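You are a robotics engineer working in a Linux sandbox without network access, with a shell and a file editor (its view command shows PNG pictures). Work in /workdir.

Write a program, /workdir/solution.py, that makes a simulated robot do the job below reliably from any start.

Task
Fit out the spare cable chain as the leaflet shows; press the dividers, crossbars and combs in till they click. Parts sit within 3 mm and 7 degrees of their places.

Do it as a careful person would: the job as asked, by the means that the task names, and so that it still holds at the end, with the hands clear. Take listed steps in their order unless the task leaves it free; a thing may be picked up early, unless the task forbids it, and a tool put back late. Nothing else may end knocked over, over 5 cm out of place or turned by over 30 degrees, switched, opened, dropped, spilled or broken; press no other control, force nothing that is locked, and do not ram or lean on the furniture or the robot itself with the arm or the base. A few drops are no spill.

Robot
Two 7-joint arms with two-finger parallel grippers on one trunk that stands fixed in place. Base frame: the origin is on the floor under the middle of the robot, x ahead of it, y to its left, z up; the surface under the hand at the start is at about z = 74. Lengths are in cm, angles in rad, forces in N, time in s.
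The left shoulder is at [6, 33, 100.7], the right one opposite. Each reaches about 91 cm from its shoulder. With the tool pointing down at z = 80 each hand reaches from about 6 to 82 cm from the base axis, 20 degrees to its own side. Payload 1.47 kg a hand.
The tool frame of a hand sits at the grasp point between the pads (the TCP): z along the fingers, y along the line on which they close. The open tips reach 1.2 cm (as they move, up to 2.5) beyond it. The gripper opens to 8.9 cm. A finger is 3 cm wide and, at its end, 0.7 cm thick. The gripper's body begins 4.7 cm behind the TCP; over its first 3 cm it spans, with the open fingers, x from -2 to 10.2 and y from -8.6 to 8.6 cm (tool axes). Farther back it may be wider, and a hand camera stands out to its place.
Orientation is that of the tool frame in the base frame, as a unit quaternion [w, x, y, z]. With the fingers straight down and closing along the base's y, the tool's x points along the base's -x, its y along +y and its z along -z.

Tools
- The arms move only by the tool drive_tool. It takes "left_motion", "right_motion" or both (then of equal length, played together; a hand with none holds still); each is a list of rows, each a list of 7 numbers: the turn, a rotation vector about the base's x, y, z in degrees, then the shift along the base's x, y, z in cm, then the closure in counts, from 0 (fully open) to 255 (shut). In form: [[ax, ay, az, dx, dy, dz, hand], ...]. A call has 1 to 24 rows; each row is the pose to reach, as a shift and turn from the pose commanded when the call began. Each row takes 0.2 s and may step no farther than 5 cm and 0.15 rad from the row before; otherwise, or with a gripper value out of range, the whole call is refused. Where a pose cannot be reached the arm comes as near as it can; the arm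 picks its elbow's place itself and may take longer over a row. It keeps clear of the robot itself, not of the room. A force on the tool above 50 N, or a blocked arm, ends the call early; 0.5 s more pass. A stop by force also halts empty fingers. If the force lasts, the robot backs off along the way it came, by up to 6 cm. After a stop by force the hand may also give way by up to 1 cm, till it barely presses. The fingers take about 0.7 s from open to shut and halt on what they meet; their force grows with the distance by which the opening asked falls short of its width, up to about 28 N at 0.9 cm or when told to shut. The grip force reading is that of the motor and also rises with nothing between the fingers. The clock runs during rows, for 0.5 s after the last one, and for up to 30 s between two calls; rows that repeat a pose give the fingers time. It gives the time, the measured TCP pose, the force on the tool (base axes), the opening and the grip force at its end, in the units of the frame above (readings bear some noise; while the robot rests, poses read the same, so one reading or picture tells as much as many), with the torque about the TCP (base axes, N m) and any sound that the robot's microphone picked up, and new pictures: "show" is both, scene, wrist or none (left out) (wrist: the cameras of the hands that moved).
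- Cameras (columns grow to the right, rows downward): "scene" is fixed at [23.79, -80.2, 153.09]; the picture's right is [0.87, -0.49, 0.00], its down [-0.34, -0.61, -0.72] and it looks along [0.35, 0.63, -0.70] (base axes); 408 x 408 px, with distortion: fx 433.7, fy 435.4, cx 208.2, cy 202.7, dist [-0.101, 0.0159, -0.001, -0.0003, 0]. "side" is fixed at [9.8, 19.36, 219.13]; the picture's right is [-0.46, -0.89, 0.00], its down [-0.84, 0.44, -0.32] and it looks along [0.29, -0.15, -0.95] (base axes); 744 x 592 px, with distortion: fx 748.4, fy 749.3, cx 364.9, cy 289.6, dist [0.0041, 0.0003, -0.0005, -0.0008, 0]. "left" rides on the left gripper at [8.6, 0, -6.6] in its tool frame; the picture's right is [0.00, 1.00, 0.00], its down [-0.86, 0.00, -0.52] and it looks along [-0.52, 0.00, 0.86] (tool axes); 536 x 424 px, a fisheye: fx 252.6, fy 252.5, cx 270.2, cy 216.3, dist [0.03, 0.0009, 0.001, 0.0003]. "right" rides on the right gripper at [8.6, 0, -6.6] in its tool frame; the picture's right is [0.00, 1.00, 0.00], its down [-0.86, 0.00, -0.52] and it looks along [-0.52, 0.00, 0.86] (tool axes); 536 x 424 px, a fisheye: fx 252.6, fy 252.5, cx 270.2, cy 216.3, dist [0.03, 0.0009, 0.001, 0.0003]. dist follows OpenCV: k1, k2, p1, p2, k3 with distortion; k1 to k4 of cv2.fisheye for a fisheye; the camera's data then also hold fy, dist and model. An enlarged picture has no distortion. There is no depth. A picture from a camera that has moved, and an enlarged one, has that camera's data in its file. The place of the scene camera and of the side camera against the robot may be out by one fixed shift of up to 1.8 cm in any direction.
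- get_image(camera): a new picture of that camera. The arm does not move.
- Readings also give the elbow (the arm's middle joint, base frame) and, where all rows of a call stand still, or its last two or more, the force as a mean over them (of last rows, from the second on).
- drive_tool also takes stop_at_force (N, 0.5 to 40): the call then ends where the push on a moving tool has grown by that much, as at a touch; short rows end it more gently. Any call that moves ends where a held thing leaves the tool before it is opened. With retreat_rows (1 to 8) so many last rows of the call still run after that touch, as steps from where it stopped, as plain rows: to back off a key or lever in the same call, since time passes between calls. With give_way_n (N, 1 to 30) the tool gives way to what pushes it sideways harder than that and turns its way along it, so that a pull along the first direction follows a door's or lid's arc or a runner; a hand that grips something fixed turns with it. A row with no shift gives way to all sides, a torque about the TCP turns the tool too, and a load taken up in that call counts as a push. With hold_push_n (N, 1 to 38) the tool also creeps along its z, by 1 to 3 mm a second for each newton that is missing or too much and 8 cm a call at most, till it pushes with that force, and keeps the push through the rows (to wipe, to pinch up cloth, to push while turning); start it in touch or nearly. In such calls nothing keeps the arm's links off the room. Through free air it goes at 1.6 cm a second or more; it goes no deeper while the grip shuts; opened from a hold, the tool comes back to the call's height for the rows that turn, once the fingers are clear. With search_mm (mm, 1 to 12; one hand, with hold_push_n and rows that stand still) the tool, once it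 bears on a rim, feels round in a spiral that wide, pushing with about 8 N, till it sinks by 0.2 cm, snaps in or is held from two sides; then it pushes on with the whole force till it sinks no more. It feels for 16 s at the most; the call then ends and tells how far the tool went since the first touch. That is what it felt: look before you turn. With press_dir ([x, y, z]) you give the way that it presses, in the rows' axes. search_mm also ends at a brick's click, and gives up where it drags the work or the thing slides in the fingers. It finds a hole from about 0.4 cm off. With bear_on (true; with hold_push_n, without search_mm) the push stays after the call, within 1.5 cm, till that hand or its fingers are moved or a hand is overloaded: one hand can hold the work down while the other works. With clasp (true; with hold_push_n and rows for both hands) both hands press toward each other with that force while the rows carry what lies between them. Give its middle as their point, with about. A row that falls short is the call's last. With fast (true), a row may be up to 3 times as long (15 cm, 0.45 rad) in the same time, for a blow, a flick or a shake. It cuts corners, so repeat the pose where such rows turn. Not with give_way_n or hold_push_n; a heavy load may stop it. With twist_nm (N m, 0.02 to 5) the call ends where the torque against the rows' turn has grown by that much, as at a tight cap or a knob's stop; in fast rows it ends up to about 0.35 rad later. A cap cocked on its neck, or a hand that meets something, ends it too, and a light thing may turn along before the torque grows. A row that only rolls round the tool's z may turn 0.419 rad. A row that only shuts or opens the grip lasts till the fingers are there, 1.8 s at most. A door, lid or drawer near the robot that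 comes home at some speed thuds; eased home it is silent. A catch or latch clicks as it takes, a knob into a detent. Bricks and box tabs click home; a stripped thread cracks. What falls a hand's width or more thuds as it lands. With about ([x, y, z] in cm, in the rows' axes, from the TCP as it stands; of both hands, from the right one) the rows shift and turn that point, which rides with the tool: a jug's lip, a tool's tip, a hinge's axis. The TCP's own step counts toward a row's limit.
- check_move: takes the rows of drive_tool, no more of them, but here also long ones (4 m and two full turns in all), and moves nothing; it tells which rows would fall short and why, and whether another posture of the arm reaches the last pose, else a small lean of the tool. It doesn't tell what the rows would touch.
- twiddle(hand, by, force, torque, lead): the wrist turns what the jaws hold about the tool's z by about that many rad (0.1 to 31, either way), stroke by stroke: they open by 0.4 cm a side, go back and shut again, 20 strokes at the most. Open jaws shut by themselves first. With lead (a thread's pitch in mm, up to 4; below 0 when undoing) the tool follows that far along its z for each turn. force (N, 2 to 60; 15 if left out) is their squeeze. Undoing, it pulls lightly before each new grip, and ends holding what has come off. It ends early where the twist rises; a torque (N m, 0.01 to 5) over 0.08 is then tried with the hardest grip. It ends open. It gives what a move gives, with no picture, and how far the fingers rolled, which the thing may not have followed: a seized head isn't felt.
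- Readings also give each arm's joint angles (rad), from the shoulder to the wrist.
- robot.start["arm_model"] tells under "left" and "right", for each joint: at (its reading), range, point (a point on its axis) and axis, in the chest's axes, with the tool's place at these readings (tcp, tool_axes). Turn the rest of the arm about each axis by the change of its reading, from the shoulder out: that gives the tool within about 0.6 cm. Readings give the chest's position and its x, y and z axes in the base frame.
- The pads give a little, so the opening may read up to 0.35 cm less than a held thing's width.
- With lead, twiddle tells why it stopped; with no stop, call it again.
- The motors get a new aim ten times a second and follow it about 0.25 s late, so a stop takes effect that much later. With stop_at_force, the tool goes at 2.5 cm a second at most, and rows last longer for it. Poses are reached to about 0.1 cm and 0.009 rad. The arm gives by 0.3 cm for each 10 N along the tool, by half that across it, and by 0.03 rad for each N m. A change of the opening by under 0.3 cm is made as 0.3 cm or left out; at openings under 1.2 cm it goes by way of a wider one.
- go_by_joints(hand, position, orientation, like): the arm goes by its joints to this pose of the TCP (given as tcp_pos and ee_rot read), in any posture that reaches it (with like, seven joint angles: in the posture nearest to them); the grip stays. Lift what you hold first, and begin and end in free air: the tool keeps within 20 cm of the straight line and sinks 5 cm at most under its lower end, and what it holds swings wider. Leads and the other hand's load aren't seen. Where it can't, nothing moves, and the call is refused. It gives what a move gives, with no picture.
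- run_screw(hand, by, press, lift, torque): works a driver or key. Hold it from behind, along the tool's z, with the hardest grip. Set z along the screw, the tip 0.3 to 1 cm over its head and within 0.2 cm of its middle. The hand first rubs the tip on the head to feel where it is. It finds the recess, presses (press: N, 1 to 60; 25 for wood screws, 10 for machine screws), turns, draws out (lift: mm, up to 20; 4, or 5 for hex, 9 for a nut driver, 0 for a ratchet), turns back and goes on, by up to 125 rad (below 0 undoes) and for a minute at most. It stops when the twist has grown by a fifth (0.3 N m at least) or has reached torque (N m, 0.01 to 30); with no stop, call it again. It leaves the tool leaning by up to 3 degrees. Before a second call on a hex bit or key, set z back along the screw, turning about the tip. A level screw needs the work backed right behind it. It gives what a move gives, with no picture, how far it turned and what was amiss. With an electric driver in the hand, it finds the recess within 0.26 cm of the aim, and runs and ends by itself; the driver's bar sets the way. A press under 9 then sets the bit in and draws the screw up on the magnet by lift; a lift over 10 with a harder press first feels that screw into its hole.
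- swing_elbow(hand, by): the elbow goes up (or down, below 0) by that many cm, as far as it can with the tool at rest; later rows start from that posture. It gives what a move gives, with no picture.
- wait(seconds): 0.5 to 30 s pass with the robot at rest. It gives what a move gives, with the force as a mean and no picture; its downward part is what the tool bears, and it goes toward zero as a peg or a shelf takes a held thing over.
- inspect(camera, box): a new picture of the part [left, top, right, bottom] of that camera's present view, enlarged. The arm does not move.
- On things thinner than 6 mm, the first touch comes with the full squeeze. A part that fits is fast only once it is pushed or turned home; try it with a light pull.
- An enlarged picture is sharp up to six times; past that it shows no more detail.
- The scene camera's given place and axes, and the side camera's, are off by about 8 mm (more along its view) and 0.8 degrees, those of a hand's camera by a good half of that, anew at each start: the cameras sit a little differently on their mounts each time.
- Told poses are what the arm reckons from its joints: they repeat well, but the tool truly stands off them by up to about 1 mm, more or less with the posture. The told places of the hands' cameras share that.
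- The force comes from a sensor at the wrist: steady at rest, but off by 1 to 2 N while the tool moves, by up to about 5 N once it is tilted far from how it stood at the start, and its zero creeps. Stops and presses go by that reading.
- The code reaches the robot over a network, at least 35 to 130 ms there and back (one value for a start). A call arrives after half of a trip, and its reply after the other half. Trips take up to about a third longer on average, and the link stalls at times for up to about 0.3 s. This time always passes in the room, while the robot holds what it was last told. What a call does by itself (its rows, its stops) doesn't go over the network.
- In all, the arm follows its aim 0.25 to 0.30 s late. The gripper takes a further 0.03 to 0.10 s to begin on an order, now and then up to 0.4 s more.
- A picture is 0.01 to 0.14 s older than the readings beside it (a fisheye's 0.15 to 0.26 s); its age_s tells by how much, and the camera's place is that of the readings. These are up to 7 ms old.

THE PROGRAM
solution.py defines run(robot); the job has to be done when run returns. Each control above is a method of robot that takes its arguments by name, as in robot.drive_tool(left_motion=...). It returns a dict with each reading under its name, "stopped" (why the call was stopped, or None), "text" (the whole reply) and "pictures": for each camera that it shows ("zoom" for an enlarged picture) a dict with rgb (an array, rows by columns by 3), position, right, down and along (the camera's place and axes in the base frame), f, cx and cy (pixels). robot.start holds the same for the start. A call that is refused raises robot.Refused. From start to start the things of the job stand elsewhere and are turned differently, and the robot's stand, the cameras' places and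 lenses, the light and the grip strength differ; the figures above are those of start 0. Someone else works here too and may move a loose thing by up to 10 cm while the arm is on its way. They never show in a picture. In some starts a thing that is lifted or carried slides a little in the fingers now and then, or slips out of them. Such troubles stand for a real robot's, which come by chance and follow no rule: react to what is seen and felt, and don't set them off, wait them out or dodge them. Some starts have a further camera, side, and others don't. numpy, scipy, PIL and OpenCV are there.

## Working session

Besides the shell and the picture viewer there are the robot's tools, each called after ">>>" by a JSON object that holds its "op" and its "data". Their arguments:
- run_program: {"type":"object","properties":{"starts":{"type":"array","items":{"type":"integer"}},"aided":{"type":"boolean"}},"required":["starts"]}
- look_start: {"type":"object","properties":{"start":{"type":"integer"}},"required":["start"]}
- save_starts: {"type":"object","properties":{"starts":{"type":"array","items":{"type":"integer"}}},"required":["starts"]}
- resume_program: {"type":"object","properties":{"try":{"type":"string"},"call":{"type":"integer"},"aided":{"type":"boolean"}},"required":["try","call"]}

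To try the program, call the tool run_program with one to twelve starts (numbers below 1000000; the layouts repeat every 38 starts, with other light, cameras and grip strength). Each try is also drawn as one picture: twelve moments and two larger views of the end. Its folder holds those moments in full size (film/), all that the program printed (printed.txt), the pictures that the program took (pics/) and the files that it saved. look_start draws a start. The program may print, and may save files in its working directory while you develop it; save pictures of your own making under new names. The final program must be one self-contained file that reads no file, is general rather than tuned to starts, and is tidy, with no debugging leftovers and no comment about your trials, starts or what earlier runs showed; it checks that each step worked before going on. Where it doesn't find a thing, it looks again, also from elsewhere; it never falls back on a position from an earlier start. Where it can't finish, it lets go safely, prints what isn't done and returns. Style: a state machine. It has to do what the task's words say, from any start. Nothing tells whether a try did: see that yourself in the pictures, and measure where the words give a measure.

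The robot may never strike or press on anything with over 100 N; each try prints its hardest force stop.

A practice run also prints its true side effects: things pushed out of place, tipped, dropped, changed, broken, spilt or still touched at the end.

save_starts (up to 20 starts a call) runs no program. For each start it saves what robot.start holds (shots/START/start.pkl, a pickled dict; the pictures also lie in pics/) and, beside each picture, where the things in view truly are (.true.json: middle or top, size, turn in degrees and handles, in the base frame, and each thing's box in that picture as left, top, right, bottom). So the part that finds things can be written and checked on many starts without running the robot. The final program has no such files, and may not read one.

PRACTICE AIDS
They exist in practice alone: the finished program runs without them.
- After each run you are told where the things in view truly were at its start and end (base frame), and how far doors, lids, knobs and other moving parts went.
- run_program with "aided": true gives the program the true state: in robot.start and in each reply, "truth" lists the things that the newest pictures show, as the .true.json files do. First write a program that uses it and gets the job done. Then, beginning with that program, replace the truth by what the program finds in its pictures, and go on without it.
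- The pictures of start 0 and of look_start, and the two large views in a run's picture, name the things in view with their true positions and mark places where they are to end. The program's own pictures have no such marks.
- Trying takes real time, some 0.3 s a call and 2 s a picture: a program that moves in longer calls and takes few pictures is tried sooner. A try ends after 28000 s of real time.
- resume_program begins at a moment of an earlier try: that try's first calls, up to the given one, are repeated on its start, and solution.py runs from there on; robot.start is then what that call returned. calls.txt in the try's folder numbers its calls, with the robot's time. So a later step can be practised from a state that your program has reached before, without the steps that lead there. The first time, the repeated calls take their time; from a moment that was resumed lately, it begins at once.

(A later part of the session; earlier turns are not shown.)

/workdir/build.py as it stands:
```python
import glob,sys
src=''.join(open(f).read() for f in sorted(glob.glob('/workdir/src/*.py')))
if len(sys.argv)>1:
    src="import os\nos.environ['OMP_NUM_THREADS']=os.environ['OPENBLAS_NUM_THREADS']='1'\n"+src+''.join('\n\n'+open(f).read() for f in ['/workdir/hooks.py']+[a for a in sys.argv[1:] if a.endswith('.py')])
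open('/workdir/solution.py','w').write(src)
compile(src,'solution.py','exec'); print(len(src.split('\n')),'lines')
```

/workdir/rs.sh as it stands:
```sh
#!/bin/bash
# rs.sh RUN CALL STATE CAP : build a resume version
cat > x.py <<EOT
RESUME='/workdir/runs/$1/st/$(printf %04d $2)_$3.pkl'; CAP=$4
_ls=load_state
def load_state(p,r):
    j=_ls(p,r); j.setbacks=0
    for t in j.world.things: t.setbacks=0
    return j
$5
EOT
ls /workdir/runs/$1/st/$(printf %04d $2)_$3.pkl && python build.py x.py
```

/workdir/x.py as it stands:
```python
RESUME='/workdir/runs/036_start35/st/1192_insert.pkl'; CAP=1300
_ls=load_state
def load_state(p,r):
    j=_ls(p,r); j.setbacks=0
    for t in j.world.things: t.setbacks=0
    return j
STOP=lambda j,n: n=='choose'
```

```bash
cd /workdir && cat src/h_job.py
```

```text
# ---------------------------------------------------------------------------
# The job, as a state machine: each state is a method that returns the next one.
# ---------------------------------------------------------------------------
ORDER = (DIVIDERS, SHELVES, CROSSBARS, COMBS)
ENTRY = {DIVIDERS: 0.65, SHELVES: 1.8, CROSSBARS: 0.7, COMBS: 0.65}     # height over its seat at which a part enters
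# Places (x, y to the arm's own side) and forward leans of the camera for a survey, and shifts for further ones.
SPOTS = np.array([(60, 42, 12), (76, 42, 22), (76, 14, 22), (60, 14, 12), (43, 14, 9), (43, 42, 9)], float)
SPOT_SHIFTS = np.array([(0, 0, 0), (-6, -13, 0), (-3, 9, 8)], float)
PRESSES = (8, 14, 19, 24, 28, 32, 36)   # N
TRIALS = ((0.13, 0), (-0.13, 0), (0, 0.2), (0, -0.2), (0.26, 0), (-0.26, 0))    # shifts for a shelf that does not enter
PATIENCE = 20       # setbacks in a row before the job is given up


class Job:
    def __init__(self, robot):
        self.link = Link(robot)
        self.arms = [Arm(self.link, hand) for hand in HANDS]
        self.world = World()
        self.state = self.calibrate
        self.thing = self.arm = self.plan = self.seat = None
        self.surveys = self.fresh_surveys = self.setbacks = self.clicks = self.pops = 0

    def run(self):
        while self.state:
            try:
                self.state = self.state()
            except Setback as setback:
                print(f"{self.state.__name__}: {setback}")
                self.setbacks += 1
                if self.thing:
                    self.thing.setbacks += 1
                self.state = self.recover if self.setbacks < PATIENCE + 6 else None
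            self.heed_pops()
        for kind in ORDER:
            if self.open_seats(kind):
                print(f"Not done: {len(self.open_seats(kind))} x {kind.name}")

    # -- what is to be done ---------------------------------------------------
    def open_seats(self, kind):
        taken = [thing.seat for thing in self.world.of(kind) if thing.seat is not None]
        return [seat for seat in SEATS[kind] if all(gap(seat, other)[0] > 1 for other in taken)]

    def due(self):
        """The kind of part whose turn it is."""
        return next((kind for kind in ORDER if self.open_seats(kind)), None)

    def heed_pops(self):
        """A pop tells that one of the clicked parts near the hand has come loose."""
        if self.link.pops > self.pops:
            self.pops, self.clicks = self.link.pops, self.link.clicks
            for thing in self.world.things:
                if thing.seat is not None and thing.kind is not SHELVES:
                    thing.shaken |= bool(np.linalg.norm((thing.T - self.arm.T)[:2, 3]) < thing.shape.radius + 3)

    def planner(self, thing=None):
        thing = thing or self.thing
        ready = thing.kind is self.due() and not set(self.world.strays()) - {thing}
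        return Planner(self.world, self.arms, thing, self.open_seats(thing.kind) if ready else [])

    # -- getting about --------------------------------------------------------
    def other(self, arm):
        return self.arms[self.arms.index(arm) - 1]

    def rise(self, arm):
        if arm.aim[2, 3] < SAFE - 1.5:
            arm.glide(above(arm, arm.aim))

    def swing(self, arm, goal, q):
        """Go to the goal by the joints; by way of another posture if something is in the way."""
        joints, relief = arm.joints, self.world.relief(arm.load)

        def clear(first, last):
            poses = joints.forward(np.linspace(first, last, 24))[0][2:-2]
            load = apply(poses @ arm.hold, arm.load.shape.skin(1.0)) if arm.load else poses[:, :3, 3]
            return (relief.clearance(load, 1.2).min() > 1.5
                    and fits_in(relief, raised(poses, -1.5), arm.opening, 1.0).all())

        vias = RANDOM.normal(arm.q + RANDOM.uniform(0.1, 0.9, (600, 1)) * (q - arm.q), RANDOM.uniform(0.1, 0.5, (600, 1)))
        vias = np.clip(vias, joints.low + 0.2, joints.high - 0.2)
        stops = joints.forward(vias)[0]
        costs = sum(gap(T, stops)[0] + 10 * np.linalg.norm(vias - angles, axis=1) for T, angles in ((arm.T, arm.q), (goal, q)))
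        usable = (stops[:, 2, 3] > SAFE + 3) & (stops[:, 0, 3] > 32) & (joints.stretch(stops) < joints.SPAN - 1)
        ways = [[]] + [[(stops[k], vias[k])] for k in np.argsort(costs) if usable[k]]
        refusals = 0
        for way in ways:
            way = way + [(goal, q)]
            postures = [arm.q] + [angles for _, angles in way]
            if refusals < 5 and all(map(clear, postures, postures[1:])):
                try:
                    for T, angles in way:
                        arm.swing(T, angles)
                    return
                except Refusal:
                    refusals += 1
        raise Setback(f"the {arm.hand} arm finds no free way")

    def travel(self, arm, goal, q=None, alone=True):
        """Take the arm to a pose at a safe height, with the other one out of its way."""
        if alone:
            self.park(self.other(arm))
        self.rise(arm)
        if q is None:
            (q,), (strain,) = arm.joints.postures(goal[None, None])
            if not np.isfinite(strain):
                raise Setback(f"the {arm.hand} arm cannot reach its goal")
        self.swing(arm, goal, q)

    def park(self, arm):
        if gap(arm.aim, arm.home)[0] > 1:
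            self.travel(arm, arm.home, alone=False)

    def visit(self, arm, spot):
        x, y, lean = spot
        turned = HALF_TURN @ turn(Y, lean) @ DOWN
        self.travel(arm, shift(np.array([x, y * arm.side, TABLE + 39]) - apply(turned, MOUNT[:3, 3])) @ turned)

    # -- states: looking ------------------------------------------------------
    def calibrate(self):
        for arm in self.arms[::-1]:
            for spot in SPOTS[[5, 0, 4, 1]]:
                if arm.mount is MOUNT:
                    self.visit(arm, spot)
                    arm.calibrate()
        return self.survey

    def survey(self):
        views = []
        for arm in self.arms:
            own = []
            for spot in SPOTS + SPOT_SHIFTS[self.surveys % len(SPOT_SHIFTS)]:
                self.visit(arm, spot)
                own += [arm.picture(box_) for box_ in ((85, 15, 315, 245), (225, 15, 455, 245))]
            arm.white = table_colour([view.rgb for view in own])
            views += [View(view.rgb, view.f, view.centre, view.T, view.blockers, arm.white) for view in own]
        self.surveys += 1
        self.fresh_surveys += 1
        self.world.update(views)
        return self.choose

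    def choose(self):
        """Settle on the next part: one that has come loose or lies in the chain, else the handiest that is due."""
        world, kind = self.world, self.due()
        self.thing = next((thing for thing in world.things if thing.shaken), None)
        if self.setbacks >= PATIENCE:
            return self.finish
        if self.thing:
            return self.revisit
        if kind is None:
            return self.finish
        wanted = world.strays() or [thing for thing in world.of(kind) if thing.seat is None]
        if self.fresh_surveys < (0 if not world.missing() else 2 if wanted else 4):
            return self.survey
        if not wanted:
            return self.finish
        self.thing = min(wanted, key=lambda thing: 2 * thing.setbacks + 6 * bool(world.burdens(thing))
                         + world.crowding(thing) - thing.place[2])
        return self.locate

    def look_at(self, radii):
        """Close views of the part from two sides; one pair for each radius."""
        thing, planner = self.thing, self.planner()
        points = apply(thing.T, thing.shape.skin(thing.shape.radius / 3))
        lookouts = [(arm, found) for arm in self.arms for found in [planner.lookout(arm, thing.place, points)] if found]
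        if not lookouts:
            raise Setback(f"no view of the {thing.kind.name}")
        arm, (poses, q, _) = min(lookouts, key=lambda entry: entry[1][2] - 0.01 * entry[0].side * thing.place[1])
        self.arm = arm
        self.travel(arm, poses[0], q)
        for radius in radii:
            views = []
            for T in poses:
                arm.glide(T)
                views.append(arm.zoom(thing.place, thing.shape.radius + radius))
            yield views
            poses = poses[::-1]

    def locate(self):
        if self.setbacks >= PATIENCE:
            return self.finish
        expected = self.thing.place
        for views in self.look_at((5, 13)):
            if self.world.relocate(self.thing, views):
                if np.linalg.norm(self.thing.place - expected) < 2.5:
                    return self.decide
                self.setbacks += 0.25
                return self.locate
        self.world.things.remove(self.thing)
        self.world.vanished.append(self.thing)
        self.world.update(views)
        self.fresh_surveys = 1
        raise Setback(f"the {self.thing.kind.name} is not where it was")

    def decide(self):
        """Plan how to get hold of the part, or first shift it or what lies on it."""
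        thing, planner = self.thing, self.planner()
        if self.clicked() and apart(thing.shape, thing.T, self.world.chain @ self.seat) < 0.6:
            return self.check
        for burden in self.world.burdens(thing):
            if burden.setbacks <= thing.setbacks:
                self.thing = burden
                self.setbacks += 0.25
                return self.locate
        self.plan = planner.pick()
        if self.plan is None or self.plan.cost > 10:
            nudge = planner.nudge()
            if nudge and (self.plan is None or nudge.cost + 7 < self.plan.cost + thing.setbacks):
                self.plan = nudge
                return self.nudge
        if self.plan is None:
            raise Setback(f"no way to get at the {thing.kind.name}")
        return self.pick

    def approach(self, arm, tool, q, opening):
        """Stop short of a tool pose at the part, and look whether it is still as it was. Gives the
        pose, corrected by what the arm's own camera sees."""
        thing, self.arm = self.thing, arm
        self.travel(arm, above(arm, back(tool, HOVER)), q)
        arm.jaws(opening)
        arm.glide(back(tool, HOVER))
        view = arm.zoom(thing.place, thing.shape.radius + 2.5)
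        fit = self.world.verify(thing, thing.T, view, [0.17, 0.17, 0.04])
        if fit is None:
            return tool
        if fit.score < 0.45 or apart(thing.shape, fit.T, thing.T) > 0.7:
            raise Setback(f"the {thing.kind.name} does not lie as it did")
        return fit.T @ inverse(thing.T) @ tool

    # -- states: getting hold of a part ---------------------------------------
    def pick(self):
        thing, plan = self.thing, self.plan
        arm = plan.arm
        thing.misses.append(thing.T @ plan.grasp)
        tool = self.approach(arm, thing.T @ plan.grasp, plan.q, plan.opening)
        arm.glide(back(tool, 3.0))
        if arm.move(tool, 0.3, stop_at_force=5) and gap(arm.T, tool)[0] > 0.25:
            raise Setback(f"the fingers met something on their way to the {thing.kind.name}")
        if plan.pinch.rate(plan.grasp[None])[0][0] < 0.45:
            arm.touch_down(back(tool, -0.3), plan.pinch.dip(plan.opening) - 0.05)
        arm.grip(thing, plan.pinch, inverse(arm.T) @ tool @ inverse(plan.grasp))
        if arm.move(raised(arm.aim, 4), 0.5, stop_at_force=12):
            raise Setback(f"the {thing.kind.name} is caught or has slipped")
        self.rise(arm)
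        thing.misses, thing.jams = [], []
        return self.measure

    def nudge(self):
        """Slide the part to an open place with the shut finger tips."""
        thing, plan = self.thing, self.plan
        arm = plan.arm
        thing.misses.append(plan.first)
        tool = self.approach(arm, plan.first, plan.q, 0)
        arm.glide(back(tool, 3.0))
        if arm.move(back(tool, 0.25 + 0.25 * plan.drag), 0.3, stop_at_force=4):
            raise Setback(f"the fingers met something near the {thing.kind.name}")
        arm.touch_down(back(tool, -0.2 - 0.3 * plan.drag), 0.04 * (not plan.drag))
        start, way = arm.T, (plan.last - plan.first)[:3, 3]
        length = np.linalg.norm(way)
        if plan.drag:
            arm.drag(plan.last @ inverse(plan.first) @ start)
        else:
            arm.move(shift(way + 0.3 * unit(way)) @ arm.aim, 0.4 if length > 3 else 0.2, stop_at_force=6)
        share = (arm.T - start)[:3, 3] @ way / length ** 2
        if share < 0.7:
            thing.jams.append(way)
        thing.T = blend(thing.T, plan.end, share)
        arm.move(shift(-0.3 * (not plan.drag) * unit(way)) @ back(arm.T, 0.1))
        arm.glide(back(arm.aim, 4))
        self.setbacks += 0.5
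        return self.locate

    def measure(self):
        """See how the part sits in the hand, and choose what to do with it."""
        arm, planner = self.arm, self.planner()
        arm.measure()
        grasp = inverse(arm.hold)
        bite, _, cost = arm.pinch.rate(grasp[None])
        cost = setting_cost(self.thing.kind, arm.pinch, grasp[None], bite, cost, 1.5)
        costs, seats = planner.settings(arm, arm.pinch, grasp[None], cost, -0.15)
        if np.isfinite(costs[0]):
            self.seat = seats[0]
            return self.carry
        self.plan = planner.passing(arm, arm.pinch, grasp) if planner.seats else None
        return self.hand_over if self.plan else self.lay

    def hand_over(self):
        _, pinch, taking, (part, q_giver, q_taker) = self.plan
        thing, giver, taker = self.thing, self.arm, self.other(self.arm)
        giving = part @ inverse(giver.hold)
        self.travel(giver, giving, q_giver)
        giver.measure()
        part = giver.T @ giver.hold
        taker.jaws(pinch.width + 1.0)
        self.travel(taker, shift(0, 8 * taker.side, 0) @ back(part @ taking, 7), q_taker, alone=False)
        taker.glide(back(part @ taking, 5))
        view = taker.zoom(part[:3, 3], thing.shape.radius + 1.5).reduced(1, gripper(giver.T, giver.opening))
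        fit = fit_edges(thing.shape, best_shift(thing.shape, part, [view], [0.12] * 3, 0.06), [view],
                        (0.15, 0.12, 0.08, 0.06, 0.05), belief(part, [0.02] * 3 + [0.08] * 3))
        if fit.score > 0.45:
            part = fit.T
        taker.glide(back(part @ taking, 3))
        if taker.move(part @ taking, 0.3, stop_at_force=5):
            taker.glide(back(taker.aim, 6))
            raise Setback("the hands met")
        try:
            taker.grip(thing, pinch, inverse(taking))
        except Setback:
            taker.glide(back(taker.aim, 6))
            raise
        self.arm = taker
        giver.release(1.0)
        giver.glide(back(giver.aim, 6))
        giver.glide(shift(0, 8 * giver.side, 0) @ giver.aim)
        self.park(giver)
        return self.measure

    def leave(self, arm):
        """Open the jaws, and take the part to lie on whatever is under them."""
        thing = arm.load
        thing.T = self.world.relief(thing).settled(thing.shape, (arm.T @ arm.hold)[None])[0]
        arm.release(1.0)

    def lay(self):
        """Lay the part down at an open place that both arms reach."""
        arm = self.arm
        found = self.planner().laying(arm, inverse(arm.hold))
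        if not found:
            raise Setback(f"no place to lay the {self.thing.kind.name} down")
        part, q = found
        tool = part @ inverse(arm.hold)
        self.travel(arm, above(arm, tool), q)
        arm.glide(raised(tool, 1.2))
        arm.move(raised(tool, -0.1), 0.15, stop_at_force=4)
        self.leave(arm)
        arm.glide(back(arm.aim, 4))
        self.setbacks += 0.5
        return self.locate if self.planner().seats else self.choose

    # -- states: putting it in ------------------------------------------------
    def seated(self):
        """The tool's pose with the held part at its seat."""
        return self.world.chain @ self.seat @ inverse(self.arm.hold)

    def carry(self):
        arm = self.arm
        tool = self.seated()
        over = above(arm, tool)
        self.travel(arm, over, arm.joints.postures(np.array([[over, tool]]))[0][0])
        return self.align

    def align(self):
        """Over the seat, see the chain and the part with the same camera."""
        arm, world = self.arm, self.world
        for height in (7.0, 2.5):
            arm.glide(raised(self.seated(), ENTRY[self.thing.kind] + height))
            place = (world.chain @ self.seat)[:3, 3]
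            world.refit_chain([arm.zoom(place, 9)], place, self.thing)
            if height > 5:
                arm.measure()
        return self.insert

    def proud(self):
        """How high the held part is over its seat."""
        return (self.arm.T @ self.arm.hold - self.world.chain @ self.seat)[2, 3]

    def clicked(self):
        return self.link.clicks > self.clicks

    def feel(self):
        """Feel for the place with the held part. Tells whether it sank in or is held from two sides."""
        touch = self.proud()
        held = self.arm.move(self.arm.aim, hold_push_n=8, search_mm=5, press_dir=[0, 0, -1])
        self.arm.relax()
        return self.proud() < (0.6 if held or self.proud() < touch - 0.3 else 0.4)

    def sink(self):
        """Let the held part, which touches its place, slide in; feel for the place if it does not."""
        for force in (8, 9, 10):
            if self.proud() < 0.3 or self.clicked() or self.arm.bear(force):
                break
        return self.proud() < 0.3 or self.clicked() or self.feel()

    def insert(self):
        """Lower the part into its place. A shelf, which could lever the dividers out, is not pressed: if
        it comes down on them it is lifted and tried a little to one side."""
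        arm, shelf = self.arm, self.thing.kind is SHELVES
        self.clicks = self.link.clicks
        for x, y in ((0, 0), *TRIALS[:shelf * len(TRIALS)]):
            goal = shift(x, y, 0) @ self.seated()
            arm.glide(raised(goal, ENTRY[self.thing.kind] + 0.4))
            arm.move(raised(goal, -0.2), 0.12, stop_at_force=5)
            if self.proud() < 0.4 or (not shelf and self.sink()) or self.clicked():
                return self.let_go if shelf else self.press
            arm.glide(raised(arm.aim, ENTRY[self.thing.kind] + 0.4 - self.proud()))
        raise Setback(f"the {self.thing.kind.name} does not go in")

    def force_home(self):
        """Press straight down, harder and harder, till there is a click or the tool slips."""
        arm, start = self.arm, self.arm.T
        for force in PRESSES:
            if self.clicked() or gap(start, arm.T)[0] > 0.6 or arm.bear(force):
                break
        arm.move(arm.T)
        arm.relax()

    def press(self):
        """Press the held part home. If it does not give at all, it may stand on the rim after all."""
        touch = self.proud()
        self.force_home()
        if not self.clicked() and self.proud() > touch - 0.3:
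            self.feel()
            self.force_home()
        return self.let_go

    def let_go(self):
        arm = self.arm
        self.thing.T = self.world.chain @ self.seat
        arm.release(0.6)
        arm.glide(back(arm.aim, 2.5), 1.0)
        arm.glide(raised(arm.aim, 5))
        return self.check

    def in_place(self, views):
        thing = self.thing
        fits = filter(None, (self.world.verify(thing, thing.T, view, [0.1, 0.1, 0.08]) for view in views))
        return any(fit.score > 0.55 and apart(thing.shape, fit.T, thing.T) < 0.45 for fit in fits)

    def check(self):
        """See that the part sits in its place, and that it has clicked."""
        arm, thing = self.arm, self.thing
        if not self.in_place([arm.zoom(thing.place, thing.shape.radius + 1.5)]):
            views = next(self.look_at((4,)))
            self.world.refit_chain(views, thing.place, thing)
            thing.T = self.world.chain @ self.seat
            if not self.in_place(views):
                raise Setback(f"the {thing.kind.name} is not in its place")
        if thing.kind is not SHELVES and not self.clicked():
            return self.push
        thing.seat, self.setbacks, self.clicks = self.seat, 0, self.link.clicks
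        return self.choose

    def revisit(self):
        """Go back to a fitted part that may have come loose, unless another one covers it."""
        thing = self.thing
        if not self.planner().pushing():
            thing.shaken = False
            return self.choose
        self.seat, thing.seat = thing.seat, None
        self.clicks = self.link.clicks
        if not self.in_place(next(self.look_at((4,)))):
            thing.shaken = False
            raise Setback(f"the {thing.kind.name} has left its place")
        return self.push

    def push(self):
        """Press a part that stands in its place home with the shut finger tips."""
        thing, shaken = self.thing, self.thing.shaken
        thing.shaken = False
        found = self.planner().pushing()
        if not found:
            raise Setback(f"no way to press the {thing.kind.name}")
        self.arm, tool, q = found
        tool = self.approach(self.arm, tool, q, 0)
        self.arm.glide(raised(tool, 3))
        self.arm.glide(raised(tool, 0.8))
        if self.arm.move(raised(tool, -0.3), 0.12, stop_at_force=5) and (self.arm.T - tool)[2, 3] < 0.5:
            self.force_home()
        self.arm.glide(raised(self.arm.aim, 7.5))
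        if shaken:
            self.clicks = -1    # one that was fast all along takes the push without a sound
        if not self.clicked():
            raise Setback(f"the {thing.kind.name} does not click")
        return self.check

    # -- states: after a setback, and at the end ------------------------------
    def recover(self):
        """Draw back, and go on from whatever is the case."""
        lost = False
        for arm in self.arms:
            arm.aim = arm.T
            if arm.load:
                arm.jaws(0)
                lost = arm.opening < 0.15
                if lost:
                    self.leave(arm)
            if arm.aim[2, 3] < SAFE - 1.5:
                arm.glide(raised(arm.aim, 2) if arm.load else back(arm.aim, 3), 1.0)
                self.rise(arm)
        self.arm = next((arm for arm in self.arms if arm.load), self.arm)
        if self.arm and self.arm.load:
            if self.setbacks >= PATIENCE + 2 or self.thing.setbacks % 5 == 0:
                return self.put_down
            return self.measure if self.thing.setbacks % 5 < 3 and self.setbacks < PATIENCE else self.lay
        if self.setbacks % 5 >= 4 and not lost:
            return self.survey
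        return self.locate if self.thing in self.world.things and (lost or self.thing.setbacks % 2) else self.choose

    def put_down(self):
        """Lower whatever the hand holds straight down till it rests, and let go."""
        arm = self.arm
        arm.move(raised(arm.aim, TABLE - arm.aim[2, 3]), 0.4, stop_at_force=4)
        self.leave(arm)
        arm.glide(raised(arm.aim, 4))
        return self.locate

    def finish(self):
        for arm in self.arms:
            self.park(arm)
        return None


def run(robot):
    Job(robot).run()
```

```bash
cd /workdir && cat hooks.py inj.py lg.sh sb.sh t15.py; ls runs | tail -20; ls runs/039_111/st | sed -n 1,400p | awk -F_ '$1>1040 && $1<1120' | tr '\n' ' '
```

```text
import pickle,time,sys,traceback,io,builtins
np.set_printoptions(precision=2,suppress=True,linewidth=220)
cv2.setNumThreads(1)
LIVE=not globals().get('OFFLINE')
LOG=open('log.txt','w') if LIVE else sys.stdout
TAPE=open('tape.pkl','wb') if LIVE else None
def log(*a): builtins.print(*a,file=LOG,flush=True)
def print(*a): log('!!',*a); LIVE and builtins.print(*a)
_call=Link.call; NCALL=[0]; NPIC=[0]; TRUTH={}
def packr(r):
    r=dict(r); r['pictures']={k:{**p,'rgb':cv2.imencode('.png',p['rgb'],[cv2.IMWRITE_PNG_COMPRESSION,1])[1]} for k,p in (r.get('pictures') or {}).items()}; return r
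def call(self,tool,**a):
    try: r=_call(self,tool,**a)
    except Setback as e:
        log('#-',tool,'REFUSED',e)
        if LIVE: pickle.dump((NCALL[0],tool,str(e)),TAPE); TAPE.flush()
        raise
    NCALL[0]+=1
    if LIVE: pickle.dump((NCALL[0],tool,packr(r)),TAPE); TAPE.flush()
    h=a.get('hand') or a.get('camera') or ('left' if 'left_motion' in a else 'right' if 'right_motion' in a else None)
    extra=[t for t in r['text'].split('\n') if t and not t.startswith(('left','right','chest','time_s','truth','stopped'))]
    R=self.readings
    if tool=='inspect': NPIC[0]+=1; log('#%d'%NCALL[0],'pic',h,a['box'])
    elif h: log('#%d'%NCALL[0],'%.0f'%R['time_s'],tool[:5],h[0],len(a.get(h+'_motion',[])),{k:v for k,v in a.items() if k not in('hand','position','orientation','like','left_motion','right_motion')} or '',R[h+'_tcp_pos'],'F',R[h+'_force'],'w',R[h+'_width'],R[h+'_grip_force'],(r['stopped'] or '')[:200],*extra)
    elif extra: log('#%d'%NCALL[0],tool,*extra)
    return r
Link.call=call
NAMES={'divider':'chain divider','shelf':'chain shelf','crossbar':'chain crossbar','comb':'tie comb','leaflet':'cable chain leaflet'}
def truth_of(kind,p):
    c=[(np.linalg.norm(np.array(u['centre'])-p),i,u) for i,u in enumerate(JOB[0].link.readings.get('truth') or []) if u['name']==NAMES.get(kind.name,kind.name)] if JOB else []
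    if not c: return ''
    u=min(c)[2]; return 'truth-d %s tilt %s'%(np.array(u['centre'])-p,u.get('tilt'))
JOB=[]
def pp(T): return '%s r%s'%(T[:3,3],np.degrees(untwist(T)[:3]).round(1))
def dd(A,B): return 'd%s r%s'%((B-A)[:3,3],np.degrees(untwist(B@inverse(A))[:3]).round(1))
def wrap(cls,name,after):
    f=getattr(cls,name)
    def g(*a,**k):
        t0=time.process_time(); two=bool(after.__kwdefaults__); pre=after(None,*a) if two else None
        r=f(*a,**k); m=after(r,*a,pre=pre) if two else after(r,*a)
        log('   ',name,m,'(%.1fs)'%(time.process_time()-t0)); return r
    g.__name__=name; setattr(cls,name,g)
LASTFIT=[None]; _fe=fit_edges; FITS=[]
def fit_edges(shapes,T,views,*a):
    r=_fe(shapes,T,views,*a); LASTFIT[0]=r; r.views=views; r.shapes=shapes; return r
def keep(name,r):
    if not LIVE and r is not None: FITS.append((NCALL[0],name,r))
def _see(r,self,view,hold,c): keep('see',r); return '%.2f n%d %s hold %s'%(r.score,r.count,dd(hold,r.T),r.T[:3,3])+' '+(truth_of(JOB[0].thing.kind,(JOB[0].arm.T@r.T)[:3,3]) if JOB else '')
wrap(Pinch,'see',_see)
def _ver(r,self,thing,T,*a): keep('verify',r); return r and '%.2f n%d %s %s'%(r.score,r.count,dd(T,r.T),truth_of(thing.kind,r.T[:3,3]))
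wrap(World,'verify',_ver)
def _rel(r,self,thing,*a,pre=None):
    if pre is None: return [thing.T.copy()]
    return '%s %.2f %s at %s tilt %.0f %s'%(r,getattr(thing,'score',0),dd(pre[0],thing.T),thing.place,angle(thing.T[:3,2],Z),truth_of(thing.kind,thing.place))
wrap(World,'relocate',_rel)
def _rc(r,self,views,place,*a,pre=None):
    if pre is None: return [self.chain.copy()]
    keep('chain',LASTFIT[0]); return '%s %.2f n%d moved %s now %s'%(r,LASTFIT[0].score,LASTFIT[0].count,apply(self.chain@inverse(pre[0]),place)-place,pp(self.chain))
wrap(World,'refit_chain',_rc)
wrap(World,'update',lambda r,self,v:(None if self.chain is None else pp(self.chain),len(self.things),' | '.join('%s %s %.2f'%(t.kind.name[:5],t.place.round(1),getattr(t,'score',0)) for t in self.things if t.seat is None) if len(v)>4 else ''))
wrap(Planner,'pick',lambda p,self:p and '%s %s pinch%d cost %.1f gap %.1f tilt %.0f bite %.2f'%(p.arm.hand,p.sequel,PINCHES[self.kind].index(p.pinch),p.cost,p.opening-p.pinch.width,angle((self.thing.T@p.grasp)[:3,2],-Z),p.pinch.rate(p.grasp[None])[0][0]))
wrap(Planner,'nudge',lambda d,self:d and ('cost %.1f'%d.cost,d.arm.hand,'drag' if d.drag else 'shove',(d.last-d.first)[:2,3].round(1),'tilt %.0f'%angle(d.first[:3,2],-Z),'moves',(d.end-self.thing.T)[:2,3].round(1),'turn %.0f'%gap(d.end,self.thing.T)[1]))
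def _consts():
    C={k:v for k,v in globals().items() if isinstance(v,(Shape,Kind)) or k=='MOUNT'}
    C.update({f'{k.name}{i}':p for k,ps in PINCHES.items() for i,p in enumerate(ps)}); C.update({k.name:k for k in FIXTURES})
    C.update({k:v for k,v in globals().items() if isinstance(v,type) and v.__module__==Job.__module__})
    return C
class _P(pickle.Pickler):
    def persistent_id(s,o): return 'ROBOT' if o is s.robot else s.ids.get(id(o))
    def reducer_override(s,o):
        if isinstance(o,View): return View,(o.rgb,o.f,o.centre,o.T,[],o.white)
        return NotImplemented
class _U(pickle.Unpickler):
    def persistent_load(s,k): return s.robot if k=='ROBOT' else s.C[k]
def save_state(job):
    os.makedirs('st',exist_ok=True); d=dict(job.__dict__); d['state']=job.state.__name__; pics=job.link.readings.pop('pictures',None)
    with open('st/%04d_%s.pkl'%(NCALL[0],d['state']),'wb') as f:
        p=_P(f); p.robot=job.link.robot; p.ids={id(v):k for k,v in _consts().items()}; p.dump((d,NCALL[0],RANDOM.bit_generator.state))
def load_state(path,robot):
    u=_U(open(path,'rb')); u.robot=robot; u.C=_consts(); d,NCALL[0],RANDOM.bit_generator.state=u.load()
    for t in d['world'].things: t.__dict__.setdefault('jams',[])
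    d['world'].__dict__.setdefault('vanished',[])
    for a in d['arms']: a.__dict__.setdefault('zero',np.zeros(6))
    job=Job.__new__(Job); job.__dict__.update(d); job.state=getattr(job,d['state']); JOB[:]=[job]; return job
def _state(name):
    f=getattr(Job,name)
    def g(self):
        if LIVE: save_state(self)
        log('==',name,self.thing.kind.name if self.thing else '','call',NCALL[0],'cpu %.0f'%time.process_time(),'setbacks',self.setbacks)
        if STOP and STOP(self,name) or (LIVE and NCALL[0]>CAP): log('STOPPED'); return None
        return f(self)
    g.__name__=name; setattr(Job,name,g)
STOP=None; CAP=1700; RESUME=None
def hook_states():
    for n in 'calibrate survey choose locate decide pick nudge revisit put_down measure hand_over lay carry align insert press let_go push check recover review finish clear'.split():
        if hasattr(Job,n): _state(n)
def run(robot):
    hook_states()
    job=load_state(RESUME,robot) if RESUME else Job(robot); JOB[:]=[job]
    try: job.run()
    except Exception: log(traceback.format_exc()); raise
    finally: log('END cpu %.0f calls %d pics %d clicks %d'%(time.process_time(),NCALL[0],NPIC[0],job.link.clicks))
# practice only: let parts go at chosen moments, to practise finding and picking them up again
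XR=np.random.default_rng(int(time.time()*1000)%100000); XN={}; CAP=2600
XPLAN={('divider',int(XR.integers(1,4))):['align','insert'],('shelf',int(XR.integers(0,2))):['align','insert'],('crossbar',int(XR.integers(0,5))):['align','insert'],('comb',int(XR.integers(0,2))):['align','insert']}
def _inject(name):
    f=getattr(Job,name)
    def g(self):
        k=self.thing.kind; n=k.count-len(self.open_seats(k)); key=(k.name,n)
        if key in XPLAN and k is self.due():
            if key not in XN: XN[key]=XR.choice(XPLAN[key])
            if XN[key]==name:
                XN[key]=None; log('!! XDROP',key,name); a=self.arm
                a.glide(raised(a.aim,2.5 if name=='insert' else 0))
                T=shift(*XR.uniform(-2,2,1),*XR.uniform(-3,3,1),0)@a.aim@turn(Z,XR.uniform(-20,20))
                a.move(T); a.jaws(a.opening+2.5); a.move(raised(a.aim,2)); a.jaws(0)
                raise Setback('let go for practice')
        return f(self)
    g.__name__=name; setattr(Job,name,g)
for _n in ('measure','carry','align','insert','hand_over'): _inject(_n)
#!/bin/bash
# lg.sh RUN [all]  : condensed log
d=/workdir/runs/$1; [ -d $d ] || d=$(ls -d /workdir/runs/$1* | tail -1)
if [ -z "$2" ]; then grep -v "^#" $d/log.txt | cut -c1-230; else awk -v a=$2 -v b=$3 '/^#[0-9]/{n=substr($1,2)+0} n>=a&&n<=b' $d/log.txt | grep -v " pic " | sed 's/stopped in row \([0-9]*\) ([a-z]* hand): /STOP\1 /; s/the force on the tool changed by as much as was asked.*got/force/; s/; the commanded pose is now the measured one//; s/.stop_at_force./sf/' | cut -c1-260; fi
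#!/bin/bash
# sb.sh RUN [before] [after]: context of setbacks
./lg.sh $1 | cut -c1-175 | grep -B${2:-4} -A${3:-3} '^!!'
# plan offline from a decide state
exec(open('rp.py').read()); ims=[]
for a in sys.argv[1:]:
    r,n=a.split(':'); job=state(r,int(n),'decide'); t=job.thing; t.misses=[]; t.jams=[]; t.setbacks=0
    log(r,n,t.kind.name,apply(inverse(job.world.chain),t.place),t.place,'tilt',angle(t.T[:3,2],Z))
    P=job.planner(); P.pick(); d=P.nudge()
    if d:
        ims.append(nudgeview(job,d,t.shape.radius*2.5)); t.T=P.relief.settled(t.shape,d.end[None])[0]; job.planner().pick()
if ims: mont(ims,'v/a.png',min(3,len(ims)))
036_start35
036_start37
036_start38
036_start59
036_start67
036_start69
037_start37
038_start35
039_start100
039_start101
039_start102
039_start103
039_start104
039_start105
039_start106
039_start107
039_start108
039_start109
039_start110
039_start111ls: cannot access 'runs/039_111/st': No such file or directory
```

```bash
cd /workdir && cat rp.py | head -60; ls runs/039_start111/st | awk -F_ '$1>860 && $1<1120' | tr '\n' ' '; ./lg.sh 039_start111 | awk '/call 1069/{p=1} p' | head -30
```

```text
# replay helper: exec(open('rp.py').read()); job=replay(run,call,until)
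OFFLINE=True
exec(open('/workdir/dv.py').read()); exec(compile(open('/workdir/hooks.py').read(),'hooks.py','exec')); hook_states()
class Done(BaseException): pass
def rundir(r): return sorted(glob.glob('/workdir/runs/%03d_start%s'%(int(str(r).split('_')[0]),str(r).split('_')[1]+'' if '_' in str(r) else '*')))[0]
def tape(r):
    out=[]
    with open(rundir(r)+'/tape.pkl','rb') as f:
        try:
            while True: out.append(pickle.load(f))
        except EOFError: pass
    return out
def unpackr(r): return {**r,'pictures':{k:{**p,'rgb':cv2.imdecode(p['rgb'],1)} for k,p in r['pictures'].items()}}
class Tape:
    class Refused(Exception): pass
    def __init__(s,r,n,until): s.t=[e for e in tape(r) if e[0]>n or (e[0]==n and isinstance(e[2],str))]; s.until=until; s.last=None
    def __getattr__(s,tool):
        def f(**a):
            if not s.t or s.t[0][0]>s.until: raise Done('end of tape')
            if tool=='drive_tool' and s.t[0][1]!=tool and s.last: return {**s.last,'stopped':None,'text':''}
            while tool!='drive_tool' and s.t[0][1]=='drive_tool' and len(s.t)>1: s.t.pop(0)
            n,t,r=s.t.pop(0); NCALL[0]=n-(not isinstance(r,str)); s.last=r
            if t!=tool: raise Done('diverged at %d: %s instead of %s'%(n,tool,t))
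            if isinstance(r,str): raise s.Refused(r)
            return unpackr(r)
        return f
def state(r,n,name='',until=9999):
    f=[f for f in sorted(glob.glob(rundir(r)+'/st/*%s.pkl'%name),key=os.path.getmtime) if int(os.path.basename(f)[:4])<=n]
    n0=int(os.path.basename(f[-1])[:4]); f=[g for g in f if int(os.path.basename(g)[:4])==n0][0]
    return load_state(f,Tape(r,n0,until))
def replay(r,n,until,name=''):
    job=state(r,n,name,until)
    try: job.run()
    except Done as e: log(e)
    return job
def showfits(fits=None,size=420,cols=4,gamma=.6,out='v/a.png'):
    ims=[]
    for n,name,f in FITS if fits is None else fits:
        for k,v in enumerate(f.views):
            im=overlay(v,[(f.shapes[k] if isinstance(f.shapes,list) else f.shapes,f.T)],gamma,size/v.size.max()); cv2.putText(im,'%d %s %.2f'%(n,name,f.score),(2,14),0,.5,(255,0,255),1); ims.append(im[:size,:size])
    mont(ims,out,min(cols,len(ims)))
def topview(W,centre,r=14,extra=(),px=420):
    R=W.relief(); u,v=((np.array(centre[:2])-AREA[0])/R.CELL).astype(int); n=int(r/R.CELL)
    H=np.pad(R.heights,n,constant_values=73)[v:v+2*n,u:u+2*n]; im=cv2.applyColorMap(np.clip((H-73.5)*60,0,255).astype(np.uint8),cv2.COLORMAP_VIRIDIS); im=cv2.resize(im,(px,px),interpolation=cv2.INTER_NEAREST)
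    for pts,col in extra:
        q=((pts[:,:2]-np.array(centre[:2])+r)*px/2/r).astype(np.int32); cv2.polylines(im,[cv2.convexHull(q)],True,col,1)
    return np.ascontiguousarray(im[::-1])
def nudgeview(job,d,r=14):
    t=job.thing; tp=probes(0)[0][0]
    return topview(job.world,t.place,r,[(apply(d.first,tp),(0,0,255)),(apply(d.last,tp),(0,128,255))]+[(apply(d.end,s),(255,255,255)) for s in t.shape.solids])
0873_check.pkl 0875_choose.pkl 0875_locate.pkl 0883_decide.pkl 0883_nudge.pkl 0895_locate.pkl 0903_decide.pkl 0903_nudge.pkl 0917_locate.pkl 0925_decide.pkl 0925_nudge.pkl 0932_recover.pkl 0935_locate.pkl 0942_decide.pkl 0942_nudge.pkl 0954_locate.pkl 0962_decide.pkl 0962_nudge.pkl 0970_recover.pkl 0972_choose.pkl 0972_locate.pkl 0979_decide.pkl 0979_nudge.pkl 0992_locate.pkl 1000_decide.pkl 1000_pick.pkl 1010_measure.pkl 1012_hand_over.pkl 1027_measure.pkl 1029_carry.pkl 1030_align.pkl 1038_insert.pkl 1041_press.pkl 1048_let_go.pkl 1052_check.pkl 1062_locate.pkl 1062_recover.pkl 1069_locate.pkl 1077_decide.pkl 1077_nudge.pkl 1088_locate.pkl 1096_decide.pkl 1096_nudge.pkl 1109_locate.pkl 1119_decide.pkl 1119_nudge.pkl == locate comb call 1069 cpu 100 setbacks 5.25
    refit_chain True 0.71 n698 moved [-0.02 -0.   -0.01] now [61.47  5.   73.97] r[ 0. -0. -0.] (0.1s)
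    relocate True 0.89 d[-0.02 -0.01 -0.01] r[ 0.  0. -0.] at [ 61.71 -11.25  75.47] tilt 106  (0.7s)
== decide comb call 1077 cpu 101 setbacks 5.25
    pick None (0.0s)
    nudge ('cost 34.0', 'right', array([0.6, 1.1]), 'tilt 7', 'moves', array([0.3, 0.5]), 'turn 1') (1.3s)
== nudge comb call 1077 cpu 102 setbacks 5.25
    verify 0.90 n286 d[ 0.   -0.01  0.  ] r[-0.2 -0.1  0.1]  (0.0s)
== locate comb call 1088 cpu 103 setbacks 5.75
    refit_chain True 0.67 n694 moved [0.02 0.05 0.02] now [61.49  5.05 73.99] r[-0. -0.  0.] (0.1s)
    relocate True 0.88 d[-0.11  0.02 -0.16] r[1.5 0.  1.5] at [ 61.78 -10.91  75.44] tilt 104  (0.7s)
== decide comb call 1096 cpu 103 setbacks 5.75
    pick None (0.0s)
    nudge ('cost 134.0', 'left', array([-0.7,  0.7]), 'tilt 10', 'moves', array([0., 0.]), 'turn 0') (1.1s)
== nudge comb call 1096 cpu 105 setbacks 5.75
    verify 0.87 n265 d[0.07 0.06 0.  ] r[-0.1  0.2  0.1]  (0.1s)
== locate comb call 1109 cpu 105 setbacks 6.25
    refit_chain True 0.79 n695 moved [-0.01 -0.01 -0.03] now [61.48  5.04 73.96] r[ 0. -0.  0.] (0.1s)
    relocate True 0.88 d[-0.17  0.04 -0.03] r[ 0.1 -0.   0.1] at [ 61.61 -10.88  75.41] tilt 104  (0.7s)
== decide comb call 1119 cpu 106 setbacks 6.25
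    pick None (0.0s)
    nudge ('cost 133.9', 'right', array([-0.7,  0.7]), 'tilt 4', 'moves', array([-0.,  0.]), 'turn 1') (1.2s)
== nudge comb call 1119 cpu 107 setbacks 6.25
    verify 0.91 n203 d[-0.03  0.01 -0.  ] r[-0.3  0.1 -0.1]  (0.0s)
== locate comb call 1130 cpu 107 setbacks 6.75
    refit_chain True 0.72 n697 moved [ 0.03 -0.02  0.02] now [61.52  5.02 73.98] r[ 0. -0. -0.] (0.1s)
    relocate True 0.87 d[-0.13 -0.04  0.02] r[-0.  -0.  -0.5] at [ 61.46 -10.89  75.43] tilt 104  (0.6s)
== decide comb call 1138 cpu 108 setbacks 6.75
    pick None (0.0s)
    nudge ('cost 35.2', 'left', array([ 0.6, -2.4]), 'tilt 29', 'moves', array([-0.3, -1. ]), 'turn 5') (1.1s)
```

```bash
cd /workdir && ./rs.sh 039_start111 1069 locate 1500
```

```text
/workdir/runs/039_start111/st/1069_locate.pkl
2612 lines
```

>>> {"op": "resume_program", "data": {"try": "039_start111", "call": 1069}}

```text
start 111: the program ran to its end; ended at 1449 s after 77 calls; force stops 0; side effects: none; picture: runs/040_start111/film.png
truly, at the start (base frame, cm): chain shelf middle [73.0, -24.5, 76.1], turned -86.0 degrees; chain shelf middle [73.5, -31.1, 76.1], turned -86.0 degrees; chain divider middle [50.5, -41.1, 74.4], turned -42.0 degrees; chain divider middle [53.9, -29.2, 74.4], turned -22.0 degrees; chain divider middle [58.4, -41.0, 74.4], turned -118.0 degrees; chain divider middle [51.5, -7.2, 74.4], turned -78.0 degrees; chain crossbar middle [53.5, 32.8, 74.7], turned -88.0 degrees; chain crossbar middle [40.5, 15.2, 74.7], turned -97.0 degrees; chain crossbar middle [53.5, 47.8, 74.7], turned -174.0 degrees; chain crossbar middle [68.5, 38.5, 74.7], turned 178.0 degrees; chain crossbar middle [76.1, 35.0, 74.7], turned 176.0 degrees; tie comb middle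 [71.4, 11.6, 74.6], turned -4.0 degrees; tie comb middle [62.9, -14.7, 75.8], turned -70.0 degrees
truly, at the end (base frame, cm): chain shelf middle [61.6, 11.2, 77.4], turned -90.0 degrees; chain shelf middle [61.6, -1.2, 77.5], turned 90.0 degrees; chain divider middle [63.3, 11.2, 76.8], turned 90.0 degrees; chain divider middle [63.3, -1.2, 76.8], turned 91.0 degrees; chain divider middle [59.7, 11.2, 76.8], turned -90.0 degrees; chain divider middle [59.7, -1.2, 76.9], turned 90.0 degrees; chain crossbar middle [61.5, 17.4, 79.1], turned -90.0 degrees; chain crossbar middle [61.5, -7.4, 79.1], turned -90.0 degrees; chain crossbar middle [61.5, 5.0, 79.1], turned 90.0 degrees; chain crossbar middle [61.5, -1.2, 79.1], turned 90.0 degrees; chain crossbar middle [61.5, 11.2, 79.1], turned 90.0 degrees; tie comb middle [61.5, -13.7, 76.5], turned 90.0 degrees; tie comb middle [61.5, 23.7, 76.5], turned -90.0 degrees; divider holder middle [66.5, -28.3, 74.9], turned -86.0 degrees
pick: the comb is caught or has slipped
```

```bash
cd /workdir && ./lg.sh 040_start111 0 9999 | cut -c1-220
```

```text
== locate comb call 1069 cpu 1 setbacks 0
#1070 1366 go_by r 0  [53.17, -13.18, 93.55] F [0.1, 0.3, -0.2] w 1.95 0.1 
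#1071 1367 drive r 1  [53.15, -13.05, 93.54] F [0.0, 0.1, 0.0] w 1.95 0.1 
#1074 1370 drive r 3  [59.49, -19.34, 93.48] F [-0.1, 0.4, -0.1] w 1.95 0.1 
    refit_chain True 0.72 n703 moved [-0.    0.05 -0.01] now [61.47  5.05 73.97] r[ 0. -0.  0.] (0.2s)
    relocate True 0.73 d[-0.27 -2.39  1.29] r[  -2.  -141.1 -109.8] at [ 61.45 -13.63  76.77] tilt 2  (1.9s)
== locate comb call 1076 cpu 3 setbacks 0.25
#1077 1374 go_by r 0  [52.79, -15.45, 94.82] F [0.0, 0.5, -0.1] w 1.95 0.0 
#1078 1375 drive r 1  [52.87, -15.48, 94.83] F [0.2, 0.2, -0.2] w 1.95 0.1 
#1081 1378 drive r 3  [59.23, -21.83, 94.73] F [0.4, 0.2, -0.2] w 1.95 0.0 
    refit_chain True 0.66 n656 moved [-0.01  0.01  0.01] now [61.48  5.06 73.98] r[ 0. -0. -0.] (0.1s)
    relocate True 0.70 d[ 0.02 -0.05 -0.28] r[-1.7 -0.6  0. ] at [ 61.47 -13.67  76.49] tilt 0  (0.6s)
== decide comb call 1083 cpu 4 setbacks 0.25
    pick right set pinch0 cost 0.8 gap 1.3 tilt 0 bite 2.58 (1.8s)
== pick comb call 1083 cpu 6 setbacks 0.25
#1084 1384 go_by r 0  [61.56, -13.71, 89.01] F [0.5, 0.1, -0.3] w 1.95 0.1 
#1085 1385 drive r 2  [61.55, -13.72, 89.01] F [0.3, 0.3, -0.3] w 2.48 0.0 
#1086 1386 drive r 1  [61.54, -13.73, 87.27] F [0.1, 0.7, -0.2] w 2.48 0.2 
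    verify 0.87 n225 d[-0.02 -0.05 -0.05] r[-0.3  0.1 -0.1]  (0.1s)
#1089 1388 drive r 2  [61.41, -13.72, 81.14] F [0.2, 0.2, -0.4] w 2.48 0.0 
#1090 1391 drive r 11 {sf: 5} [61.52, -13.68, 78.16] F [0.2, 0.3, 0.0] w 2.45 0.1 
#1091 1392 drive r 2  [61.51, -13.69, 78.15] F [-0.2, 0.4, 0.0] w 1.2 28.4 
#1092 1394 drive r 9 {sf: 12} [61.67, -13.66, 78.6] F [0.0, -0.5, 5.3] w 1.2 28.6 STOP3 force heard: pop
!! pick: the comb is caught or has slipped
== recover comb call 1092 cpu 6 setbacks 1.25
#1093 1395 drive r 2  [61.67, -13.66, 78.6] F [0.4, -0.1, 4.6] w 1.2 28.1 
#1094 1396 drive r 3  [61.46, -13.72, 80.23] F [0.1, 0.5, -0.8] w 1.2 27.7 
#1095 1397 drive r 1  [61.71, -13.66, 80.54] F [0.1, 0.3, -0.3] w 1.2 28.1 
#1096 1398 drive r 3  [61.68, -13.64, 88.87] F [-0.1, 0.3, -0.9] w 1.2 28.1 
#1097 1399 drive r 1  [61.66, -13.67, 89.04] F [0.0, 0.4, -0.7] w 1.2 28.3 
== measure comb call 1097 cpu 6 setbacks 1.25
    see 0.93 n193 d[ 0.08 -0.02 -0.11] r[-0.5  1.9  0. ] hold [0.03 0.01 1.61]  (0.2s)
== carry comb call 1099 cpu 6 setbacks 1.25
#1100 1402 go_by r 0  [61.51, -13.64, 89.0] F [0.1, 0.4, -0.6] w 1.2 27.6 
== align comb call 1100 cpu 6 setbacks 1.25
#1101 1403 drive r 1  [61.58, -13.68, 85.79] F [0.4, 0.4, -0.8] w 1.2 28.0 
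#1102 1405 drive r 1  [61.38, -13.73, 85.58] F [0.0, 0.5, -0.4] w 1.2 28.1 
    refit_chain True 0.73 n321 moved [-0.01  0.    0.02] now [61.47  5.06 73.99] r[-0. -0.  0.] (0.1s)
    see 0.89 n199 d[ 0.17 -0.03 -0.16] r[-0.1  2.3  0.1] hold [0.12 0.   1.56]  (0.2s)
#1106 1408 drive r 2  [61.47, -13.67, 81.13] F [0.2, 0.4, -0.6] w 1.2 27.6 
    refit_chain True 0.83 n303 moved [-0.03 -0.   -0.04] now [61.46  5.06 73.97] r[ 0.  -0.  -0.1] (0.1s)
== insert comb call 1108 cpu 7 setbacks 1.25
#1109 1410 drive r 1  [61.46, -13.68, 78.96] F [0.2, 0.5, -0.3] w 1.2 27.8 
#1110 1412 drive r 11 {sf: 5} [61.5, -13.68, 78.28] F [3.4, 1.0, -1.0] w 1.2 27.8 STOP9 force
== press comb call 1110 cpu 7 setbacks 1.25
#1111 1413 drive r 1  [61.51, -13.69, 78.23] F [5.1, 1.6, 1.7] w 1.2 28.2 
#1112 1414 drive r 1  [61.53, -13.7, 78.23] F [5.7, 2.1, 6.5] w 1.2 27.8 
#1113 1415 drive r 1  [61.52, -13.71, 78.22] F [6.4, 2.7, 12.1] w 1.2 27.3 
#1114 1416 drive r 1  [61.51, -13.72, 78.21] F [7.2, 2.9, 15.8] w 1.2 27.9 
#1115 1416 drive r 1  [61.56, -13.71, 78.12] F [7.4, 3.0, 18.3] w 1.2 28.2  heard: snap
#1116 1417 drive r 1  [61.56, -13.71, 78.12] F [0.6, 0.2, 0.2] w 1.2 27.3 
== let_go comb call 1116 cpu 7 setbacks 1.25
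#1117 1418 drive r 2  [61.56, -13.71, 78.12] F [-0.3, 0.3, -0.3] w 1.85 0.1 
#1118 1420 drive r 3  [61.67, -13.66, 80.63] F [0.1, 0.5, -0.2] w 1.85 0.2 
#1119 1421 drive r 2  [61.67, -13.66, 85.64] F [0.1, 0.5, -0.4] w 1.85 0.0 
== check comb call 1119 cpu 7 setbacks 1.25
    verify 0.90 n203 d[-0.01 -0.    0.03] r[-0.2  0.4 -0.1]  (0.1s)
== choose comb call 1121 cpu 7 setbacks 0
== revisit crossbar call 1121 cpu 7 setbacks 0
#1122 1423 drive r 1  [61.68, -13.69, 89.05] F [0.0, 0.1, -0.3] w 1.85 0.0 
#1123 1425 go_by r 0  [52.82, -9.21, 97.06] F [-0.2, -0.1, -0.3] w 1.85 0.2 
#1124 1426 drive r 1  [52.84, -9.2, 97.06] F [-0.2, 0.1, -0.4] w 1.85 0.1 
#1127 1428 drive r 3  [59.25, -15.56, 97.09] F [0.1, 0.5, 0.6] w 1.85 0.1 
    verify 0.91 n219 d[ 0.06 -0.05 -0.04] r[ 0.4 -0.5  0.2]  (0.0s)
== push crossbar call 1129 cpu 7 setbacks 0
#1130 1431 go_by r 0  [61.45, -7.36, 91.21] F [-0.5, 0.1, -0.5] w 1.85 0.2 
#1131 1433 drive r 2  [61.45, -7.36, 91.19] F [-0.2, 0.2, -0.6] w 0.0 20.3 
#1132 1434 drive r 1  [61.45, -7.36, 91.19] F [-0.3, 0.2, -0.4] w 0.0 20.5 
    verify 0.92 n224 d[ 0.  -0.1  0. ] r[ 0.1  0.1 -0.1]  (0.1s)
#1135 1436 drive r 2  [61.45, -7.45, 85.21] F [-0.2, 0.5, 0.0] w 0.0 20.1 
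#1136 1437 drive r 1  [61.45, -7.43, 83.09] F [-0.1, 0.5, 0.1] w 0.0 20.8 
#1137 1439 drive r 10 {sf: 5} [61.49, -7.44, 82.35] F [-0.1, 0.7, 0.3] w 0.0 22.0 STOP10 force
#1138 1440 drive r 1  [61.41, -7.47, 82.37] F [1.4, 0.7, 5.6] w 0.0 22.1 
#1139 1441 drive r 1  [61.41, -7.49, 82.36] F [3.8, 2.2, 9.3] w 0.0 22.2 
#1140 1442 drive r 1  [61.41, -7.49, 82.35] F [4.6, 3.2, 13.6] w 0.0 22.2 
#1141 1443 drive r 1  [61.41, -7.48, 82.22] F [4.8, 2.2, 18.5] w 0.0 22.2  heard: snap
#1142 1444 drive r 1  [61.41, -7.48, 82.24] F [-0.3, 0.3, 1.0] w 0.0 20.1 
#1143 1445 drive r 3  [61.38, -7.47, 89.67] F [-0.4, 0.5, -0.4] w 0.0 20.7 
== check crossbar call 1143 cpu 7 setbacks 0
    verify 0.91 n222 d[ 0.01 -0.11 -0.12] r[0.4 0.2 0. ]  (0.1s)
== choose crossbar call 1145 cpu 8 setbacks 0
== finish  call 1145 cpu 8 setbacks 0
#1146 1448 go_by r 0  [35.99, -40.02, 99.99] F [-0.2, 0.6, 0.1] w 0.0 20.5 
END cpu 8 calls 1146 pics 14 clicks 15
```

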